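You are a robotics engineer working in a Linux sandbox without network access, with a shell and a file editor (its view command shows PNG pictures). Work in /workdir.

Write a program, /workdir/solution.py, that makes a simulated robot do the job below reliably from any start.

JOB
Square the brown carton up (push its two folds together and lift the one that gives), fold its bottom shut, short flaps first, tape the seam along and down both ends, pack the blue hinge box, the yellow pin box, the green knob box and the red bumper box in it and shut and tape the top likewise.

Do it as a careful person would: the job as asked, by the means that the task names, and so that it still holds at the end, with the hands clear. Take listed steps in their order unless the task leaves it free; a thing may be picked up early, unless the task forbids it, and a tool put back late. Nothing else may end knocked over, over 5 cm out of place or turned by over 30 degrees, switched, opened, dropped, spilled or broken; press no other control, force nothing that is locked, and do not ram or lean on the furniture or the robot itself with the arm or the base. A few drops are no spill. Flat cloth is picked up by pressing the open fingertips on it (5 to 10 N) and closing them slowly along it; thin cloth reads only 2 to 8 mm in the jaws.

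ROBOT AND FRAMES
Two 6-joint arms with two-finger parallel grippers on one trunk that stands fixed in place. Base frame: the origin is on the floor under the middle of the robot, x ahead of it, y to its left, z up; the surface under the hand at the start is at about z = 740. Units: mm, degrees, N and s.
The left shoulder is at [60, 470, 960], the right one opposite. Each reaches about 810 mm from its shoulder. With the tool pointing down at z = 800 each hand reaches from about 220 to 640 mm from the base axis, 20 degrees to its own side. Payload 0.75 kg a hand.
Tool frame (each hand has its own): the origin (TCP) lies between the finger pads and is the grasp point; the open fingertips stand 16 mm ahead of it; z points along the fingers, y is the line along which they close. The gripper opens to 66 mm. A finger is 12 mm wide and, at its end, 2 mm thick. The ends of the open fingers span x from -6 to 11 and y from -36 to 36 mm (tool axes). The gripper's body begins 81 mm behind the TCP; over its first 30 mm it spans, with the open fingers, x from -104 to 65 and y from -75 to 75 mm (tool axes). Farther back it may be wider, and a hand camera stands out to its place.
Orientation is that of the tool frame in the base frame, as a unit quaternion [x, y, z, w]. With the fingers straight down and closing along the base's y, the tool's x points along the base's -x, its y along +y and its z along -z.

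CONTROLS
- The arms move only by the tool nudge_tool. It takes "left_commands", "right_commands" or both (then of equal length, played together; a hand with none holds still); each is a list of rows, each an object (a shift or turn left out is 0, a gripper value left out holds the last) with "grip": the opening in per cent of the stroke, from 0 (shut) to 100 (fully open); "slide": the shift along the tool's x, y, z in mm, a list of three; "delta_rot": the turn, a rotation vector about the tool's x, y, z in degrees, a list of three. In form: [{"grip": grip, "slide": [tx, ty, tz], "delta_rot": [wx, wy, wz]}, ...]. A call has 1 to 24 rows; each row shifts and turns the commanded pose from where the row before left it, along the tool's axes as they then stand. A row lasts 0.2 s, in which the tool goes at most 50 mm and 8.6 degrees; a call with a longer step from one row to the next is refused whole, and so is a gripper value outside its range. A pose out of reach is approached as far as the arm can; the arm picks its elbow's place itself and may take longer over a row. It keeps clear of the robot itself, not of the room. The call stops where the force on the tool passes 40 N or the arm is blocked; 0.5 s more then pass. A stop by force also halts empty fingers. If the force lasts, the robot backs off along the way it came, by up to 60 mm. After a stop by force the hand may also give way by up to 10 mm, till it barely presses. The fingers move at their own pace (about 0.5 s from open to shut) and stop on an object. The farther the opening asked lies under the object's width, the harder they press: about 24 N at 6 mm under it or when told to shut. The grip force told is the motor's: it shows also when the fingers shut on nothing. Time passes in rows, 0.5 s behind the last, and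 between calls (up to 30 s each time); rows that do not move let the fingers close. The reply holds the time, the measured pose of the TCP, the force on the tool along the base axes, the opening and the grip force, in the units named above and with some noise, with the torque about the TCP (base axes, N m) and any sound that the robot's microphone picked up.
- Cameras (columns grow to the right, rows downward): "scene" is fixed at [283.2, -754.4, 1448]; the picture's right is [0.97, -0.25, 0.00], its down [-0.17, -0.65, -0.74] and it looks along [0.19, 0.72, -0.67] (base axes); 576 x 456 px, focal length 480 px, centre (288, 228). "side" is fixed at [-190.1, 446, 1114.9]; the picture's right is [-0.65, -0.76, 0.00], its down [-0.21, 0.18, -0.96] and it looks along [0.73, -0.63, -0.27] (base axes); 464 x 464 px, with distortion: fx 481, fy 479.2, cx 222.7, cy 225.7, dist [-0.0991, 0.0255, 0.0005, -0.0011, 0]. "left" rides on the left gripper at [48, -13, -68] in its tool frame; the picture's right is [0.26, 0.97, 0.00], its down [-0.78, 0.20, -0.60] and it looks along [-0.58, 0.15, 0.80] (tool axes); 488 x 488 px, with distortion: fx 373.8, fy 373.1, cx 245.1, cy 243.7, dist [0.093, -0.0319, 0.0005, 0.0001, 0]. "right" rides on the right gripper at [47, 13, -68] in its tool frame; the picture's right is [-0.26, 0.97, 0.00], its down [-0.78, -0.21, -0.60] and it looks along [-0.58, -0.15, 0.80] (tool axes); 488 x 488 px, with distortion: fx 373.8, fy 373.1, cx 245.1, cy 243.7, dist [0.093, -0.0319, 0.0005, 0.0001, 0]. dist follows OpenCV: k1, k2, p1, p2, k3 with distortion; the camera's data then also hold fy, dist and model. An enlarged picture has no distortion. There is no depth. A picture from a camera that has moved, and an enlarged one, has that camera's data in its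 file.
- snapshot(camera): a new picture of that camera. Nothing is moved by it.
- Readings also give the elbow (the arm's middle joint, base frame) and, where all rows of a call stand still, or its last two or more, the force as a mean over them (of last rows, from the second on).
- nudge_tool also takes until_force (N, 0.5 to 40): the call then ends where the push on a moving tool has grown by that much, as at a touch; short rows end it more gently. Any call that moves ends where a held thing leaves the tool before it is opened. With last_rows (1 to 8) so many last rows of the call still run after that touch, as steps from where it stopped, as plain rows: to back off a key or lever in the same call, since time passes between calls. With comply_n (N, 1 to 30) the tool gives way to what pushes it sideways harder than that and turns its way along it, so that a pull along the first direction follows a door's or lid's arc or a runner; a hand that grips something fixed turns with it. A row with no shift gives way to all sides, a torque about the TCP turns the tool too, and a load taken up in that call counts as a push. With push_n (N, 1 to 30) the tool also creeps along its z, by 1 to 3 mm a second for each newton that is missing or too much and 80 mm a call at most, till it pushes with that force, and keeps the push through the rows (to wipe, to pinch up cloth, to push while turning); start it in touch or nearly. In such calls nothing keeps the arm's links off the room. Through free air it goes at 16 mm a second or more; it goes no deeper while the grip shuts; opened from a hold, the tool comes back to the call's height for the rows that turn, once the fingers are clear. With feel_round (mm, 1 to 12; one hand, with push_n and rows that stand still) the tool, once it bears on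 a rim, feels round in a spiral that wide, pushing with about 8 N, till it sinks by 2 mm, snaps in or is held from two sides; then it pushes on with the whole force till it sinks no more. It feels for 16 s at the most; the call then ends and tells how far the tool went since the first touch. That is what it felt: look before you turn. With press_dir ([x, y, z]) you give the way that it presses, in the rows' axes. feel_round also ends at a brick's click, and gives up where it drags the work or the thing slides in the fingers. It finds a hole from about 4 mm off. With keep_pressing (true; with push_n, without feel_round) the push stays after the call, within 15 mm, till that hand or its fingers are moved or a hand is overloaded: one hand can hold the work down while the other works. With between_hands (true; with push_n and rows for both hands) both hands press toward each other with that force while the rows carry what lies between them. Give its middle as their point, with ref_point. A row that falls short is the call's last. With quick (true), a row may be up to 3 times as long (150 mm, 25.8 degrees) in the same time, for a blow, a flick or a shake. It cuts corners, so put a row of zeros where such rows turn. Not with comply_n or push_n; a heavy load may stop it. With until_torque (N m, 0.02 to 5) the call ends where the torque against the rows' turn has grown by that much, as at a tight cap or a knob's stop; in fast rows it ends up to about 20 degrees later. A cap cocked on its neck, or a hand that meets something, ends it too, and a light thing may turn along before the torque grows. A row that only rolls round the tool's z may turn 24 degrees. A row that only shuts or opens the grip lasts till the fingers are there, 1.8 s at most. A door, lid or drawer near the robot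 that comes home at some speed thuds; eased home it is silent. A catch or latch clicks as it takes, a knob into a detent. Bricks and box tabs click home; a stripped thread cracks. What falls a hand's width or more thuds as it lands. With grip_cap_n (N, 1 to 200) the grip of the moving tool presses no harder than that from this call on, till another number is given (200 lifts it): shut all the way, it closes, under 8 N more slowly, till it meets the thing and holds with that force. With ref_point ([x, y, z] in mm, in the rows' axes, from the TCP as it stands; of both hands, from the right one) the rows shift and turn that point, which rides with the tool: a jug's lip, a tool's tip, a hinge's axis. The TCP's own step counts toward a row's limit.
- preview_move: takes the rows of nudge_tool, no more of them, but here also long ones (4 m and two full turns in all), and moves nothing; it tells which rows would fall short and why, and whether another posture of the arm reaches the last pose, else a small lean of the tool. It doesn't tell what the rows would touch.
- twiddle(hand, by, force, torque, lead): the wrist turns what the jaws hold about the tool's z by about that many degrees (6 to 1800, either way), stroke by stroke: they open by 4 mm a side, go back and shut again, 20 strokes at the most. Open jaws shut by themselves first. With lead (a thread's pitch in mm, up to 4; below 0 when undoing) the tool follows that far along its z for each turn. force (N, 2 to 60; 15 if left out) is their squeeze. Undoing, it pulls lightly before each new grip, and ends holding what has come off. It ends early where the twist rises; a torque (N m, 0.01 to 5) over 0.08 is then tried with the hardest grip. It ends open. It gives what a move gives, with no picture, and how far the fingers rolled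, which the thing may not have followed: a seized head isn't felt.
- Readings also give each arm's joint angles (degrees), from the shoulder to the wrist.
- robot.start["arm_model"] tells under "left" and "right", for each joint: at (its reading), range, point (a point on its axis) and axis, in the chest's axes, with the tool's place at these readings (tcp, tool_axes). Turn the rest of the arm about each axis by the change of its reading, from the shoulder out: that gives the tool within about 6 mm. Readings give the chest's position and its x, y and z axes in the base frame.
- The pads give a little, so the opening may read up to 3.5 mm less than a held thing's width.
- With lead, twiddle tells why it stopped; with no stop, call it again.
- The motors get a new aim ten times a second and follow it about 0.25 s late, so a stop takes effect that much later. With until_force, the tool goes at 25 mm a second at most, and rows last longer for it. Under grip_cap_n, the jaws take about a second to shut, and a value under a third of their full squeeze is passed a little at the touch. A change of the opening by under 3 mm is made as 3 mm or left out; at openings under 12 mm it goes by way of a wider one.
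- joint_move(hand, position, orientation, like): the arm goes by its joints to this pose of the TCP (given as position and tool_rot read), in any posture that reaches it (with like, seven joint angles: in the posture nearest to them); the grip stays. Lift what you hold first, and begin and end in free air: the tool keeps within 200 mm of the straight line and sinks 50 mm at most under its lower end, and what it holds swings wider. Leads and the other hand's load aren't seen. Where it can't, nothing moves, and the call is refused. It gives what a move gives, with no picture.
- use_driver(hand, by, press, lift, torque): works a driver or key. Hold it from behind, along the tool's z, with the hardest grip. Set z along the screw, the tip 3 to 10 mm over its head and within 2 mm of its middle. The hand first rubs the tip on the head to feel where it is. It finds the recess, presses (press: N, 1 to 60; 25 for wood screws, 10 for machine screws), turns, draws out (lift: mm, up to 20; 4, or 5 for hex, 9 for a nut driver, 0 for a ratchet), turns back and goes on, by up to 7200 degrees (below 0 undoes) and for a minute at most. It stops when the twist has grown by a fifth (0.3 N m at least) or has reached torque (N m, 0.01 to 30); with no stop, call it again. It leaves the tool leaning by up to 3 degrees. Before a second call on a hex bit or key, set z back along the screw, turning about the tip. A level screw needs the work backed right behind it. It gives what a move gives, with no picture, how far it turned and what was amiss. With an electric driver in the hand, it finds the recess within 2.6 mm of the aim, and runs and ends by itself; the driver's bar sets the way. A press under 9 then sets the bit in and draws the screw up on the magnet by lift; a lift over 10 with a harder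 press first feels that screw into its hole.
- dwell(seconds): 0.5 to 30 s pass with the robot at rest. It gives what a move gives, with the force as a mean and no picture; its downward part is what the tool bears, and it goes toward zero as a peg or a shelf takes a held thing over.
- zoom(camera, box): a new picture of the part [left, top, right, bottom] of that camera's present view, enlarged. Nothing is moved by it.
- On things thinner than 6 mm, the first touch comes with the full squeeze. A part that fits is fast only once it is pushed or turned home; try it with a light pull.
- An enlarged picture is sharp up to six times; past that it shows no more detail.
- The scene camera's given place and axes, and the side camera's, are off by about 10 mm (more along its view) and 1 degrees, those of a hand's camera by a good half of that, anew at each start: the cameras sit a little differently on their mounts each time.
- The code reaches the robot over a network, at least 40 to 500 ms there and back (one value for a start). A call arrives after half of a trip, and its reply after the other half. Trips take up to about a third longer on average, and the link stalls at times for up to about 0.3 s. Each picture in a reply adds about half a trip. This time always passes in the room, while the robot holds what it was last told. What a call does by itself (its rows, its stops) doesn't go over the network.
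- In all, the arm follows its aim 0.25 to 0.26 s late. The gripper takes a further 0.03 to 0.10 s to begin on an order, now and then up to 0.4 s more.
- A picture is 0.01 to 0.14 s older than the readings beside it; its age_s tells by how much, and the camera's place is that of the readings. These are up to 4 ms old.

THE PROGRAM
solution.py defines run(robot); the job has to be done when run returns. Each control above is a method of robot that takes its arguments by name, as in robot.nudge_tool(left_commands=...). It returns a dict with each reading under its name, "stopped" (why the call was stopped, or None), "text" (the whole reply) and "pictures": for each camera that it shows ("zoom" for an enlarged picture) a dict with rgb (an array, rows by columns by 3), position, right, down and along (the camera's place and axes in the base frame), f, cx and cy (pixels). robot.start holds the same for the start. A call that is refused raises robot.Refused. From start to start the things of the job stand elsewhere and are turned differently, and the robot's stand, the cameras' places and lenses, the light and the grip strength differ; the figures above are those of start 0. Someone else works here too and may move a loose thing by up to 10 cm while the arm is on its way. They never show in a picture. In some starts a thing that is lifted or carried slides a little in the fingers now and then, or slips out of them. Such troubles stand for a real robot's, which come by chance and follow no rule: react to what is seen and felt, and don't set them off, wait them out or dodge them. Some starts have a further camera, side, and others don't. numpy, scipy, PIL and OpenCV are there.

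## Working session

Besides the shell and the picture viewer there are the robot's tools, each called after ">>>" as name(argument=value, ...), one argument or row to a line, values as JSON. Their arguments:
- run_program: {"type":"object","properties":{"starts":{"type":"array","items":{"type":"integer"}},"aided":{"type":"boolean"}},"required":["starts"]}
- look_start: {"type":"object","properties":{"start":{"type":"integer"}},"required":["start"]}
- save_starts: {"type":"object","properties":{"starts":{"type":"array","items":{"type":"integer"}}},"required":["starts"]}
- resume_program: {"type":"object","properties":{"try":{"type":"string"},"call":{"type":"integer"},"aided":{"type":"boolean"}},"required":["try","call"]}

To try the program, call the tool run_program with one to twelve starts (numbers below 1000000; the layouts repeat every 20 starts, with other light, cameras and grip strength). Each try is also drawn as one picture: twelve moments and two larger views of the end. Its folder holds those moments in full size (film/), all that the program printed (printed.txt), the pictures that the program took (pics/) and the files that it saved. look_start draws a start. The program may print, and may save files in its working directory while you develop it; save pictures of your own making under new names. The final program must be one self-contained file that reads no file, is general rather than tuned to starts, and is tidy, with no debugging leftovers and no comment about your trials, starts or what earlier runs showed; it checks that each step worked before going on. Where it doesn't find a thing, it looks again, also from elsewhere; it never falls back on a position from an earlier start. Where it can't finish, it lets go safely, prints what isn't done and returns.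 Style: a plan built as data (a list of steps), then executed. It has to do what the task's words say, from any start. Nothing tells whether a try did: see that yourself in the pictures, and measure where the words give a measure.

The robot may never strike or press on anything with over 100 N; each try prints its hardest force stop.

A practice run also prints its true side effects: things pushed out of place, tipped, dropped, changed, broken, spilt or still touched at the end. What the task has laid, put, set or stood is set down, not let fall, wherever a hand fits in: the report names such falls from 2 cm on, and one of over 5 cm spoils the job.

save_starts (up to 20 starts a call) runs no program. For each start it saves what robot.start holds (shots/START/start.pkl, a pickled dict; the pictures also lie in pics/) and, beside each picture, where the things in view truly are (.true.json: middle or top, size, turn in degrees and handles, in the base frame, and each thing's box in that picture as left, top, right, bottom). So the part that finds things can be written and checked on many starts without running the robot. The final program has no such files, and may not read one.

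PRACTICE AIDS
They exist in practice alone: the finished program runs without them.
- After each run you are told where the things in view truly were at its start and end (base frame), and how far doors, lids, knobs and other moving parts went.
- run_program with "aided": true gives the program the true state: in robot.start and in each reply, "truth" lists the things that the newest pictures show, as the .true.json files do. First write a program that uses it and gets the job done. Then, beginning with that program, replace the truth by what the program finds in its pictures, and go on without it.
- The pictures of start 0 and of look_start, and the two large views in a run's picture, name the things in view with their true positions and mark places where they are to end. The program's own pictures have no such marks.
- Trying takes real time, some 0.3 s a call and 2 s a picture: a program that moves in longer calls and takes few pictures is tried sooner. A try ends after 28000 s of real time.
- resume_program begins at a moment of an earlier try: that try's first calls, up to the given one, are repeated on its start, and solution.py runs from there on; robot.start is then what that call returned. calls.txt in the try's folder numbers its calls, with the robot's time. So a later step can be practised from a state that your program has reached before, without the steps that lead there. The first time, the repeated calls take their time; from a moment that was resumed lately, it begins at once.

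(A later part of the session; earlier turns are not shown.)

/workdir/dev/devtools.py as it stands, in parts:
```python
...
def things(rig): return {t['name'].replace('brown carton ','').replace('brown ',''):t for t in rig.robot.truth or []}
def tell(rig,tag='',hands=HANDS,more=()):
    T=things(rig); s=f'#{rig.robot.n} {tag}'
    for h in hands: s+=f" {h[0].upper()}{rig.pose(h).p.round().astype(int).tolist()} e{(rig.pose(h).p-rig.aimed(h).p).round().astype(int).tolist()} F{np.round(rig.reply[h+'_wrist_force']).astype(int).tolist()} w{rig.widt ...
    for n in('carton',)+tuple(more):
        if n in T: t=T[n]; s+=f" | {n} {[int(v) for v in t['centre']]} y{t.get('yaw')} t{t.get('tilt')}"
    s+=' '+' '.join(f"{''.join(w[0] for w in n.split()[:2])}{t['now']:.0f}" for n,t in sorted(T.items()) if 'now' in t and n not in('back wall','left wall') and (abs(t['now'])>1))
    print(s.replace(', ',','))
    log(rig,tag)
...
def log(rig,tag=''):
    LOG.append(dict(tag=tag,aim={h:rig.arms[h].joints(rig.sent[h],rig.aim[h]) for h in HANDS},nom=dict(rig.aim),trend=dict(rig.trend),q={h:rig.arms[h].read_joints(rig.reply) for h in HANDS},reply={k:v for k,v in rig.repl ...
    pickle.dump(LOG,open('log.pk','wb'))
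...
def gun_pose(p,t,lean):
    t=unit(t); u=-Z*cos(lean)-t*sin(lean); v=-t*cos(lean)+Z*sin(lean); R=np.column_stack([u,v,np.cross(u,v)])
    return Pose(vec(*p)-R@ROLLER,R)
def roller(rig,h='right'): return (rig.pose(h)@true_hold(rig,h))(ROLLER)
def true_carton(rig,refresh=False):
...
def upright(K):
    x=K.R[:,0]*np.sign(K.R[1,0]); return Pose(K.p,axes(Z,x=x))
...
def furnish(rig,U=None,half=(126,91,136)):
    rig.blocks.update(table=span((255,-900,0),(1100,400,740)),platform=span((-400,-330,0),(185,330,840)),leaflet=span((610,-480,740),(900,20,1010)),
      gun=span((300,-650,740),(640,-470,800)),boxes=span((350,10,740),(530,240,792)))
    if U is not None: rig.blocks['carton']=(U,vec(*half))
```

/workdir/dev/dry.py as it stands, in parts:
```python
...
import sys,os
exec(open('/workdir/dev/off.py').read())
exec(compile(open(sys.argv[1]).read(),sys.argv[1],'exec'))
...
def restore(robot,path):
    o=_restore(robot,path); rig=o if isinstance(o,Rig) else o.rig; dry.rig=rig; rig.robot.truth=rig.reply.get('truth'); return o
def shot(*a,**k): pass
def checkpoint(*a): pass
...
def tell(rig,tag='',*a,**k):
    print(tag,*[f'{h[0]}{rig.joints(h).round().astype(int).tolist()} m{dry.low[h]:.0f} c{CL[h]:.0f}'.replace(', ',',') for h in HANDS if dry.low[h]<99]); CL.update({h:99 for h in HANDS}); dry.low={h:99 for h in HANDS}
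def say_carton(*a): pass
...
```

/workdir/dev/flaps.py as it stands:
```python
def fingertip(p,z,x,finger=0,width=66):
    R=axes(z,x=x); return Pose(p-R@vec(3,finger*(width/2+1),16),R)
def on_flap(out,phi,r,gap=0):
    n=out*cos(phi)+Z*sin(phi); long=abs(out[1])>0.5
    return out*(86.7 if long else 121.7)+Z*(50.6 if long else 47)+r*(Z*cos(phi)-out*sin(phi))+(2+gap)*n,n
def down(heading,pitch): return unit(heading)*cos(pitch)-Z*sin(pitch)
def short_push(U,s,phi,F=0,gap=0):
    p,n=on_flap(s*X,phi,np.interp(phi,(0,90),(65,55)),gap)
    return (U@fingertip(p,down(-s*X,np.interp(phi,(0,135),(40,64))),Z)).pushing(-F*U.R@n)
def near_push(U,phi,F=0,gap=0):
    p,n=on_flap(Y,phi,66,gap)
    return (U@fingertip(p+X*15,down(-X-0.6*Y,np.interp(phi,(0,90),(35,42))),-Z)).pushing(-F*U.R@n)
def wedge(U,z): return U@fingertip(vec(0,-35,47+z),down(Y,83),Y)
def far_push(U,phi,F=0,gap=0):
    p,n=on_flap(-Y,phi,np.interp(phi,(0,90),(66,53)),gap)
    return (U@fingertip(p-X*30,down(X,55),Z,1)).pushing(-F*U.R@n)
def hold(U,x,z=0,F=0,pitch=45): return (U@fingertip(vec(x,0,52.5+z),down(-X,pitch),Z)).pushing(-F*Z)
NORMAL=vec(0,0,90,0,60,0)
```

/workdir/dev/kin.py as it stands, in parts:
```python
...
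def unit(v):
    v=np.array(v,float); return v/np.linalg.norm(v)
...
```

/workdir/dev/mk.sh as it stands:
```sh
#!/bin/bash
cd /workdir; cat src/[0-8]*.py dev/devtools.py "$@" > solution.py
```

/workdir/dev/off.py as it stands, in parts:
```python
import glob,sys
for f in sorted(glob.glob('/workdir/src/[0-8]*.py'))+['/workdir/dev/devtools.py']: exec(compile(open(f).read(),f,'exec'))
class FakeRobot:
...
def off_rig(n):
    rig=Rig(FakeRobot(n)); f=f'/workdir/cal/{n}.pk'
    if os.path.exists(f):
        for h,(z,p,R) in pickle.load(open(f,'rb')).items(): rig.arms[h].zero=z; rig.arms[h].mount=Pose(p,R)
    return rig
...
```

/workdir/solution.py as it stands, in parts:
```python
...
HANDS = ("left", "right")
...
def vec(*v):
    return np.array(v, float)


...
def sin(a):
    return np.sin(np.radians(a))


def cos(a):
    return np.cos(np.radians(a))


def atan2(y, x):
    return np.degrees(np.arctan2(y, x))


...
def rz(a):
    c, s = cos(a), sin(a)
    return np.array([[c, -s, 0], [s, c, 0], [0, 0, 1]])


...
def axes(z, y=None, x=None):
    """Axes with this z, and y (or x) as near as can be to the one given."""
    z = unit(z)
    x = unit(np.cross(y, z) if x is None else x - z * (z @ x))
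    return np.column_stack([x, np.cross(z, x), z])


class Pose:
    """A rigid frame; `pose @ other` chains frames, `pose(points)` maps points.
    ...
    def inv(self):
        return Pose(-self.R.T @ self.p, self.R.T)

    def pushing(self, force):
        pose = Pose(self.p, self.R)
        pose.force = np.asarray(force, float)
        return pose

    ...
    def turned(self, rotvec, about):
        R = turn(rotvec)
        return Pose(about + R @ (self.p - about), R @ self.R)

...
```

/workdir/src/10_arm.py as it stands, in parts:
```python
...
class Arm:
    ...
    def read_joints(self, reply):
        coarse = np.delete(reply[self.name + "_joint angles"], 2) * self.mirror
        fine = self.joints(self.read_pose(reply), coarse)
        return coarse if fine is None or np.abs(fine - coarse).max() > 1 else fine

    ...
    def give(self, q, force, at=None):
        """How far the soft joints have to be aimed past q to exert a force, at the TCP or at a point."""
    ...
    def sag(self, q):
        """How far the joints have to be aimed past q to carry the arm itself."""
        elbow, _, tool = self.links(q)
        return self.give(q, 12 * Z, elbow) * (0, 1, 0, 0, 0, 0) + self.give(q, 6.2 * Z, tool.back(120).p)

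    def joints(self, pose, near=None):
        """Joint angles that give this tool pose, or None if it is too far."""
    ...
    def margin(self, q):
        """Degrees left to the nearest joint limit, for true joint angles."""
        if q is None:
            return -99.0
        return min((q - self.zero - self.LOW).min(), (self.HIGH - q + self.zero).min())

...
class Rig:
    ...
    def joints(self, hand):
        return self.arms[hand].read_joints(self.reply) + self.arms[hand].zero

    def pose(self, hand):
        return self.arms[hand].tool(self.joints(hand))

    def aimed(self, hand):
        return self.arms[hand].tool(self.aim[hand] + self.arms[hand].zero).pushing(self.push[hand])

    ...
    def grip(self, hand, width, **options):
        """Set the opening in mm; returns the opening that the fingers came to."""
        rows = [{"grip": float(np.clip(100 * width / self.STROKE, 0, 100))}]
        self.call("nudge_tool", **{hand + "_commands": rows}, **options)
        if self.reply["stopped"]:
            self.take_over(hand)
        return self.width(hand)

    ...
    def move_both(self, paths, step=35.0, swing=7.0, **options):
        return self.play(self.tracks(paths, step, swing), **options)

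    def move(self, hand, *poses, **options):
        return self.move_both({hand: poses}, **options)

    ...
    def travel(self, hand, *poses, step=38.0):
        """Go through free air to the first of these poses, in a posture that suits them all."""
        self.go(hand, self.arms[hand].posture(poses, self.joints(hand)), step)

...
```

```bash
cd /workdir; cat >> dev/devtools.py <<'E'
def force_from(arm,aim,q,trend):
    J=np.column_stack([arm.give(q+arm.zero,e) for e in np.eye(3)]); d=aim-q-arm.sag(q+arm.zero)-arm.FRICTION*trend
    w=1/(arm.FRICTION+0.1); return np.linalg.lstsq(J*w[:,None],d*w,rcond=None)[0]
def force(rig,h): a=rig.arms[h]; return force_from(a,a.joints(rig.sent[h],rig.aim[h]),a.read_joints(rig.reply),rig.trend[h])
E
python3 - <<'E'
s=open('/workdir/dev/devtools.py').read()
s=s.replace("F{np.round(rig.reply[h+'_wrist_force']).astype(int).tolist()}","f{np.round(force(rig,h)).astype(int).tolist()}")
open('/workdir/dev/devtools.py','w').write(s)
exec(open('/workdir/dev/off.py').read())
rig=off_rig(17)
for r in('028','035','036'):
  for l in pickle.load(open(f'/workdir/runs/{r}_start17/log.pk','rb')):
    T={t['name'][13:]:t.get('now') for t in l['reply'].get('truth',[])}
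    print(r,l['tag'],*[force_from(rig.arms[h],l['aim'][h],l['q'][h],l['trend'][h]) for h in HANDS],[T.get(k+' bottom flap') for k in('left','right','front','back')])
E
```

```text
028  [-0.2  0.2 -2.3] [ 1.2  0.4 -0.8] [0.0, -0.0, 0.1, 0.0]
028  [-1.3 -2.4 -3.1] [-1.3  4.4 -3.4] [24.9, 24.2, 0.1, 0.0]
028  [-4.1  4.  -2. ] [-1.   0.6 -3.9] [58.1, 62.0, 0.1, 0.0]
028  [-4.3  7.2 -2.8] [-0.9 -2.6 -2. ] [87.9, 89.8, 0.1, 0.0]
028  [-3.2  7.6 -1. ] [-3.1 -5.7  0.7] [134.3, 137.7, 0.1, 0.0]
028  [-3.2  7.6  0.1] [-3.5 -6.   1.2] [135.8, 137.7, 0.1, 0.0]
028  [-5.5 10.1  0.5] [ 0.1 -0.3  2.7] [80.1, 81.7, 0.1, 0.0]
035  [-2.1  5.6  0.7] [ 0.4 -2.   2.7] [129.7, 132.9, 0.1, 0.0]
035  [-2.9  5.3  2.7] [-1.5 -1.4  2.1] [76.0, 78.0, 0.1, 0.0]
035  [-1.2  3.5 -1.5] [ 5.4  4.5 -8. ] [76.0, 78.0, 0.1, 0.0]
035  [-2.3  6.9  0. ] [ 1.4  1.6 -4.2] [77.4, 82.2, 0.1, 0.0]
035  [-1.   3.  -0.7] [-0.6  0.6 -7. ] [90.2, 94.9, 0.1, 0.5]
035 1 [ 2.8 -2.5 -2. ] [-2.6 -0.7 -5. ] [90.2, 95.0, 4.3, 0.7]
035 3 [ 4.7 -1.3 -5.6] [-4.4 -1.7 -3.5] [90.3, 95.0, 11.4, 1.0]
035 5 [ 6.5 -1.5 -7.1] [-4.8 -1.9 -3.3] [90.3, 95.1, 20.8, 1.1]
035 7 [ 3.3  5.5 -7.6] [-5.2 -2.3 -3.1] [90.2, 95.1, 38.8, 1.2]
035 9 [ 2.8  1.8 -8.8] [-5.2 -2.4 -3.1] [90.2, 95.1, 59.6, 1.2]
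035 11 [ 2.  -0.5 -8.3] [-4.6 -2.  -3.7] [90.2, 95.1, 81.3, 1.1]
035  [ 2.  -0.5 -8.3] [-4.6 -2.  -3.7] [90.2, 95.1, 81.3, 1.1]
036  [  0.7  -3.5 -15.8] [-4.6 -1.9 -3.9] [90.2, 95.1, 90.3, 1.1]
036  [  1.   -3.9 -15.7] [ 2.   1.8 -1.9] [90.0, 90.0, 90.3, 0.5]
036  [  2.3  -5.4 -14.9] [-6.3 -0.9 -3.3] [90.0, 90.0, 90.3, 10.6]
036  [  0.1  -0.1 -10.3] [ -2.5   2.3 -14.1] [90.2, 90.0, 90.3, -1.4]
036  [ -8.9  11.3 -11. ] [-5.6 -1.2 -8.6] [89.2, 87.3, 65.8, -16.7]
036  [ -7.    7.5 -10.5] [ 0.2 -1.   2.1] [97.3, 87.6, 67.9, -13.0]
```

```bash
cd /workdir
sed -i 's/p+X\*15/p+X*45/' dev/flaps.py
cat >> dev/flaps.py <<'E'
def vee(U,gap=0,F=(0,0,0)):
    line=unit(vec(0,-1,1)); z=unit(vec(0.55,-0.6,-0.6)); z=unit(z-line*(z@line))
    R=axes(z,y=-line); mid=vec(0,88.5-23.5,52.4-23.5)+gap*unit(vec(0,1,1))
    return (U@Pose(mid-R@vec(3,0,16),R)).pushing(U.R@vec(*F))
def far_push(U,phi,F=0,gap=0):
    p,n=on_flap(-Y,phi,np.interp(phi,(30,90),(64,53)),gap)
    return (U@fingertip(p+X*50,down(-X,45),Z,-1)).pushing(-F*U.R@n)
E
cat dev/flaps.py > dev/e23.py; cat >> dev/e23.py <<'E'
def run(robot):
    rig=restore(robot,'035_start17/w')
    U=upright(true_carton(rig)[0])
    N=[near_push(U,f,7*min(1,f/12)) for f in np.linspace(0,90,13)]
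    rig.move('left',*N,near_push(U,90,10),step=6); tell(rig); say_carton(rig)
    rig.move('right',wedge(U,20),wedge(U,130),step=15); tell(rig)
    U=upright(true_carton(rig)[0])
    furnish(rig,U-Z*42,(126,91,95)); rig.blocks['flap']=(U+U.R@vec(0,-87,90),vec(120,3,46))
    rig.travel('right',vee(U,45),vee(U)); rig.move('right',vee(U,5),vee(U),vee(U,0,(0,-2,-11)),step=8); tell(rig); say_carton(rig)
    rig.move('left',rig.aimed('left')+Z*30+Y*20); rig.grip('left',66)
    F=[far_push(U,0,0,12)+Z*55,far_push(U,0,0,12)]+[far_push(U,f,7*min(1,f/12)) for f in np.linspace(0,90,13)]+[far_push(U,90,14)]
    V=[vee(U,0,(0,-2-0.8*max(0,f.force@U.R[:,1]),-11)) for f in F]
    rig.travel('left',*F); tell(rig); print(U.inv()(F[-1](vec(3,0,16))))
    rig.move_both({'left':F[1:7],'right':V[1:7]},step=7); tell(rig)
    rig.move_both({'left':F[7:],'right':V[7:]},step=7); tell(rig); say_carton(rig)
    shot(rig,'side','s1',(400,-170,950),200)
    rig.move('right',vee(U),vee(U,60),step=10); tell(rig); say_carton(rig)
    checkpoint(rig,'a')
E
python3 dev/dry.py dev/e23.py && dev/mk.sh dev/e23.py
```

```text
 l[-65,37,70,11,25,-15] m33 c36
 r[37,30,46,4,110,38] m17 c39
 r[53,-6,146,-150,15,95] m14 c38Traceback (most recent call last):
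  File "/workdir/dev/dry.py", line 30, in <module>
    run(dry)
    ~~~^^^^^
  File "dev/e23.py", line 38, in run
  File "/workdir/src/10_arm.py", line 328, in travel
    self.go(hand, self.arms[hand].posture(poses, self.joints(hand)), step)
                  ~~~~~~~~~~~~~~~~~~~~~~~^^^^^^^^^^^^^^^^^^^^^^^^^^
  File "/workdir/src/10_arm.py", line 98, in posture
    raise Failed(f"the {self.name} hand cannot reach {poses[0].p.round()}")
Failed: the left hand cannot reach [ 452. -109. 1055.]
```

```bash
cd /workdir; sed -i 's/p+X\*50,down(-X,45)/p+X*55,down(-X,np.interp(phi,(0,90),(27,40)))/' dev/flaps.py dev/e23.py; sed -i 's/F=\[far_push(U,0,0,12)+Z\*55,/F=[far_push(U,0,0,12)+Y*95+Z*20,/' dev/e23.py; python3 dev/dry.py dev/e23.py && dev/mk.sh dev/e23.py
```

```text
 l[-65,37,70,11,25,-15] m33 c36
 r[37,30,46,4,110,38] m17 c39
 r[53,-6,146,-150,15,95] m14 c38
 l[-38,30,76,-68,49,-92] m36 c30
[55.   0.3 52.6]
 l[-49,39,63,-55,41,-109] m25 c-19 r[53,-6,146,-150,15,95] m25 c69
 l[-53,41,65,-45,40,-117] m29 c-10 r[53,-6,146,-150,15,95] m25 c69
 r[63,-18,146,-92,15,42] m25 c49
```

```bash
cd /workdir; sed -i 's/axes(z,y=-line)/axes(z,y=line)/; s/vec(0.55,-0.6,-0.6)/vec(0.75,-0.55,-0.55)/' dev/flaps.py dev/e23.py; python3 dev/dry.py dev/e23.py && dev/mk.sh dev/e23.py
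```

```text
 l[-65,37,70,11,25,-15] m33 c36
 r[37,30,46,4,110,38] m17 c39
 r[42,-3,149,-24,-27,140] m26 c31
 l[-38,30,76,-68,49,-92] m36 c30
[55.   0.3 52.6]
 l[-49,39,63,-55,41,-109] m25 c-19 r[42,-3,149,-24,-27,140] m28 c64
 l[-53,41,65,-45,40,-117] m29 c-10 r[42,-3,149,-24,-27,140] m28 c64
 r[51,-18,152,-13,-14,136] m26 c50
```

>>> resume_program(
  try="035_start17",
  call=57,
  aided=true,
)

```text
start 17: the program ran to its end; ended at 180 s after 17 calls; force stops 0; side effects: spares carton back bottom is still touched; spares carton front bottom is still touched; picture: runs/037_start17/film.png
truly, at the start (base frame, mm): brown carton middle [440.0, -150.0, 742.0], turned -90.0 degrees; blue hinge box middle [395.0, 180.0, 769.0], turned -90.0 degrees; brown carton inside top [395.0, -150.0, 828.0], turned -90.0 degrees; yellow pin box middle [395.0, 65.0, 764.0], turned -90.0 degrees; green knob box middle [485.0, 180.0, 769.0], turned -90.0 degrees; red bumper box middle [485.0, 65.0, 761.0], turned -90.0 degrees; spares board middle [440.0, 125.0, 744.0], turned -90.0 degrees; brown carton left bottom flap middle [350.0, -115.0, 749.0], turned to 0.0 degrees (shut 90.0, open 0.0); brown carton front bottom flap middle [346.0, -150.0, 742.0], turned to 0.0 degrees (shut 90.0, open 0.0); brown carton left wall middle [440.0, -115.0, 749.0], turned to 2.0 degrees (shut 90.0, open 0.0); brown carton back bottom flap middle [346.0, -320.0, 752.0], turned to 0.0 degrees (shut 90.0, open 0.0); brown carton back wall middle [440.0, -320.0, 752.0], turned to 178.0 degrees (shut 90.0, open 0.0); brown carton right bottom flap middle [350.0, -355.0, 745.0], turned to -0.0 degrees (shut 90.0, open 0.0); brown carton left top flap middle [530.0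, -115.0, 749.0], turned to 0.0 degrees (shut 90.0, open 0.0); brown carton front top flap middle [534.0, -150.0, 742.0], turned to 0.0 degrees (shut 90.0, open 0.0); brown carton right wall middle [440.0, -355.0, 745.0], turned to 2.0 degrees (shut 90.0, open 0.0)
truly, at the end (base frame, mm): brown carton middle [307.0, -172.0, 876.0], turned -89.0 degrees; blue hinge box middle [395.0, 180.0, 769.0], turned -90.0 degrees; brown carton inside top [394.0, -170.0, 921.0], turned -89.0 degrees; yellow pin box middle [395.0, 65.0, 764.0], turned -90.0 degrees; green knob box middle [485.0, 180.0, 769.0], turned -90.0 degrees; red bumper box middle [485.0, 65.0, 761.0], turned -90.0 degrees; brown carton left bottom flap middle [391.0, -94.0, 923.0], turned to 90.0 degrees (shut 90.0, open 0.0); brown carton front bottom flap middle [350.0, -171.0, 927.0], turned to 90.3 degrees (shut 90.0, open 0.0); brown carton back bottom flap middle [438.0, -174.0, 927.0], turned to 90.3 degrees (shut 90.0, open 0.0); brown carton left wall middle [391.0, -51.0, 876.0], turned to 88.3 degrees (shut 90.0, open 0.0); brown carton back wall middle [481.0, -173.0, 876.0], turned to 91.7 degrees (shut 90.0, open 0.0); brown carton right bottom flap middle [397.0, -251.0, 923.0], turned to 90.0 degrees (shut 90.0, open 0.0); brown carton left top flap middle [391.0, -51.0, 787.0], turned to 0.0 degrees (shut 90.0, open 0.0); brown carton front top flap middle [306.0, -172.0, 783.0], turned to -1.8 degrees (shut 90.0, open 0.0); brown carton right wall middle [397.0, -294.0, 876.0], turned to 88.3 degrees (shut 90.0, open 0.0); brown carton back top flap middle [480.0, -173.0, 783.0], turned to 1.3 degrees (shut 90.0, open 0.0)
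truly, parts that move: brown carton left bottom flap turns from 90 (shut) to 0 (open) degrees: 0 at the start, 0 to 90.3 on the way, 90 at the end; brown carton front bottom flap turns from 90 (shut) to 0 (open) degrees: 0 at the start, 0 to 90.3 on the way, 90.3 at the end; brown carton left wall turns from 90 (shut) to 0 (open) degrees: 2 at the start, 2 to 88.3 on the way, 88.3 at the end; brown carton back bottom flap turns from 90 (shut) to 0 (open) degrees: 0 at the start, 0 to 90.3 on the way, 90.3 at the end; brown carton back wall turns from 90 (shut) to 0 (open) degrees: 178 at the start, 91.7 to 178 on the way, 91.7 at the end; brown carton right bottom flap turns from 90 (shut) to 0 (open) degrees: -0 at the start, -0 to 95.2 on the way, 90 at the end; brown carton left top flap turns from 90 (shut) to 0 (open) degrees: 0 at the start, 0 to 0 on the way, 0 at the end; brown carton front top flap turns from 90 (shut) to 0 (open) degrees: 0 at the start, -2.5 to 3.5 on the way, -1.8 at the end
#59  L[362,-121,947] e[3,0,5] f[-1,1,-11] w0 R[429,-174,928] e[4,0,5] f[-5,-2,-3] w62 | carton [301,-172,876] y-89.0 t90 bb1 bt1 fb90 ft2 lb90 rb95 rw88
     K [ 388.  -173.2  876.3] yaw 90.9 Z [   0.    0. -100.] th 88.1
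#60  L[362,-121,947] e[3,0,5] f[-1,0,-12] w0 R[425,-173,1071] e[-1,0,3] f[3,2,-4] w66 | carton [298,-172,876] y-89.0 t90 fb90 ft4 lb90 rb90 rw88
#64  L[363,-121,947] e[3,0,5] f[-1,0,-11] w0 R[316,-187,914] e[2,1,2] f[0,-2,-9] w66 | carton [307,-172,876] y-89.0 t90 bt5 fb90 ft-2 lb90 rb90 rw88
     K [ 393.5 -173.5  876.3] yaw 90.8 Z [   0.    0. -100.] th 88.1
#69  L[449,-6,1014] e[-2,1,-2] f[0,0,-1] w66 R[316,-187,914] e[3,1,2] f[1,-2,-7] w66 | carton [307,-172,876] y-89.0 t90 bt6 fb90 ft-2 lb90 rb90 rw88
[55.   0.3 52.6]
#70  L[412,-100,983] e[6,3,-6] f[-10,4,-4] w66 R[316,-187,914] e[3,1,2] f[2,-6,-4] w66 | carton [307,-172,876] y-89.0 t90 bb37 bt1 fb90 ft-2 lb90 rb90 rw88
#71  L[380,-109,942] e[-4,-5,5] f[-1,3,-15] w66 R[317,-186,914] e[4,2,2] f[-8,-11,0] w66 | carton [308,-172,876] y-89.0 t90 bb90 bt2 fb90 ft-2 lb90 rb90 rw88
     K [ 394.8 -172.5  876.3] yaw 91.3 Z [   0.    0. -100.] th 88.3
#73  L[380,-109,942] e[-3,-4,5] f[-1,3,-14] w66 R[272,-187,956] e[1,2,2] f[-9,-9,9] w66 | carton [307,-172,876] y-89.0 t90 bb90 bt1 fb90 ft-2 lb90 rb90 rw88
     K [ 393.8 -172.5  876.3] yaw 91.3 Z [   0.    0. -100.] th 88.3
CHECKPOINT a 74
```

```bash
cd /workdir
cat > dev/gun.py <<'E'
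GUN_COM=vec(30,0,0)
def gun_hold(phi,u=-42): return Pose((u,-15,0),axes(vec(cos(phi),0,-sin(phi)),x=-Z))
def raised(G,H,i,yaw=0,back=1.0):
    P=G.turned(G.R[:,1]*i,G(vec(153,0,-29))); d=(G(H.p)-P(H.p))*(1,1,0)*back
    P=P+d; return P.turned(Z*yaw,P(H.p))
def true_hold(rig,h='right'):
    t=things(rig)['red tape gun']; P=rig.pose(h).inv(); c=P(t['centre']); hd=P(t['handles'][0]); d=c-hd
    u=unit(d*[1,0,1]); v=Y*np.sign(d[1]); R=np.column_stack([u,v,np.cross(u,v)])
    return Pose(c,R)
def say_gun(rig):
    t=things(rig).get('red tape gun')
    if t:
        g=true_hold(rig).inv(); print('     hold',g.p,'phi %.1f'%atan2(-g.R[2,2],g.R[0,2]),'roller',roller(rig),[ (k,v) for k,v in t.items() if k not in('name','centre','size','yaw','tilt','foot_top_z','handles','box')])
E
cat > /tmp/t.py <<'E'
exec(open('/workdir/dev/off.py').read()); exec(open('/workdir/dev/gun.py').read())
rig=off_rig(17); a=rig.arms['right']; G=Pose((470,-550,769),rz(10))
for phi in(55,65,80):
  H=gun_hold(phi)
  for sg in(1,-1):
    q=None; out=[]
    for i,yaw,dz in((0,0,0),(20,0,0),(40,10,0),(55,35,0),(65,60,0),(75,90,40),(85,135,80),(90,170+(sg<0)*20,100)):
        P=(raised(G,H,i,sg*yaw)+Z*dz)@H; q=a.joints(P,q); out.append(None if q is None else (q[3:].round().astype(int).tolist(),round(a.margin(q))))
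    print(phi,sg,out)
  for y,z,lean in((-307,875,10),(-295,940,0),(-170,940,-10),(-40,940,0),(30,940,0),(30,940,-50),(-37,875,52)):
    q=a.joints(gun_pose((394,y,z),Y,lean)@H); print('   ',y,z,lean,q)
E
python3 /tmp/t.py; grep -h "tape gun" -r shots/17/pics/*.true.json | head -c 300; python3 - <<'E'
import pickle
l=pickle.load(open('/workdir/runs/023_start17/log.pk','rb'))[-1]
print([t for t in l['reply']['truth'] if 'gun' in t['name'] or 'tape' in t['name']])
E
```

```text
55 1 [([112, 21, -143], 37), ([193, -33, -220], -39), ([177, -65, -213], -32), ([164, -79, -227], -47), ([151, -76, -241], -61), ([136, -67, -258], -77), ([129, -31, -292], -112), ([55, 26, -248], -67)]
55 -1 [([112, 21, -143], 37), ([193, -33, -220], -39), ([179, -66, -194], -14), ([183, -89, -172], -8), ([194, -97, -154], -19), ([210, -100, -132], -35), ([231, -79, -109], -56), ([235, -26, -68], -60)]
    -307 875 10 [  47.2  -18.   125.   -59.2   51.1 -107.7]
    -295 940 0 [  40.1  -25.8  118.8  -44.4   49.  -121.5]
    -170 940 -10 [  51.8  -15.4  112.1  -49.8   49.7 -101.1]
    -40 940 0 [  66.8   14.6   74.4  -52.5   71.8 -104.6]
    30 940 0 [  70.    30.3   49.8  -51.5   79.7 -109.8]
    30 940 -50 [  55.7   -2.8  123.6 -103.9   26.2   -8.2]
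    -37 875 52 None
65 1 [([64, 14, -92], 48), ([3, 44, -29], 53), ([-8, 75, -28], 49), ([-22, 86, -44], 40), ([-37, 81, -55], 46), ([-55, 70, -67], 57), ([-80, 30, -82], 41), ([-89, -25, -104], 39)]
65 -1 [([64, 14, -92], 48), ([3, 44, -29], 53), ([-4, 78, -12], 48), ([4, 100, 7], 27), ([17, 107, 26], 20), ([36, 106, 47], 21), ([60, 83, 64], 44), ([91, 25, 76], 39)]
    -307 875 10 [ 49.5 -18.9 131.8 -76.6  49.2 -91.2]
    -295 940 0 [  43.2  -27.8  126.1  -62.5   44.3 -104.4]
    -170 940 -10 [ 55.4 -15.6 118.  -68.1  49.4 -83.6]
    -40 940 0 [ 69.   13.5  81.8 -65.2  68.7 -94.1]
    30 940 0 [  71.9   27.9   59.6  -63.3   74.7 -100.1]
    30 940 -50 [  60.7    1.1  123.3 -106.4   41.2   -2.6]
    -37 875 52 None
80 1 [([10, 27, -36], 46), ([-4, 63, -21], 46), ([-14, 91, -25], 36), ([-30, 98, -40], 29), ([-47, 90, -48], 37), ([-68, 77, -54], 50), ([-118, 41, -44], 33), ([-230, 41, 36], -55)]
80 -1 [([10, 27, -36], 46), ([-4, 63, -21], 46), ([-6, 95, -11], 32), ([6, 117, 8], 10), ([23, 121, 27], 6), ([45, 115, 46], 12), ([72, 89, 54], 38), ([130, 41, 36], 31)]
    -307 875 10 [  51.1  -16.9  140.8 -103.5   53.9  -65.2]
    -295 940 0 [ 46.3 -27.7 135.8 -93.7  45.5 -74.4]
    -170 940 -10 [ 59.2 -12.9 125.3 -93.   56.3 -59.4]
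    -40 940 0 [ 71.   14.2  90.5 -84.7  69.2 -78. ]
    30 940 0 [ 73.7  27.4  70.1 -81.8  72.7 -85.2]
    30 940 -50 [  66.2    9.3  119.8 -105.9   61.7    1.7]
    -37 875 52 None
[{'name': 'red tape gun', 'centre': [437.0, -372.0, 1016.0], 'size': [307.0, 125.0, 58.0], 'yaw': -142.0, 'tilt': 91, 'foot_top_z': [861.0, 1171.0], 'handles': [[439.0, -388.0, 1110.0]]}]
```

```bash
cd /workdir && ls && ls dev src && wc -l src/* dev/devtools.py
```

```text
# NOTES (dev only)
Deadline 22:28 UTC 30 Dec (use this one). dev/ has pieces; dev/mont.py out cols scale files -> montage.
cal
dev
pics
runs
shots
solution.py
src
start0
tmp
dev:
ba.py
ba2.py
ba3.py
base0.py
bot.py
design.py
devtools.py
dry.py
e1.py
e10.py
e11.py
e12.py
e13.py
e14.py
e15.py
e16.py
e17.py
e18.py
e19.py
e2.py
e20.py
e21.py
e22.py
e23.py
e3.py
e4.py
e5.py
e6.py
e7.py
e8.py
e9.py
fing.py
flaps.py
fric.py
fric2.py
gun.py
kin.py
mk.sh
mont.py
off.py
stiff.py

src:
00_head.py
10_arm.py
20_calib.py
30_things.py
  134 src/00_head.py
  371 src/10_arm.py
  137 src/20_calib.py
    9 src/30_things.py
  125 dev/devtools.py
  776 total
```

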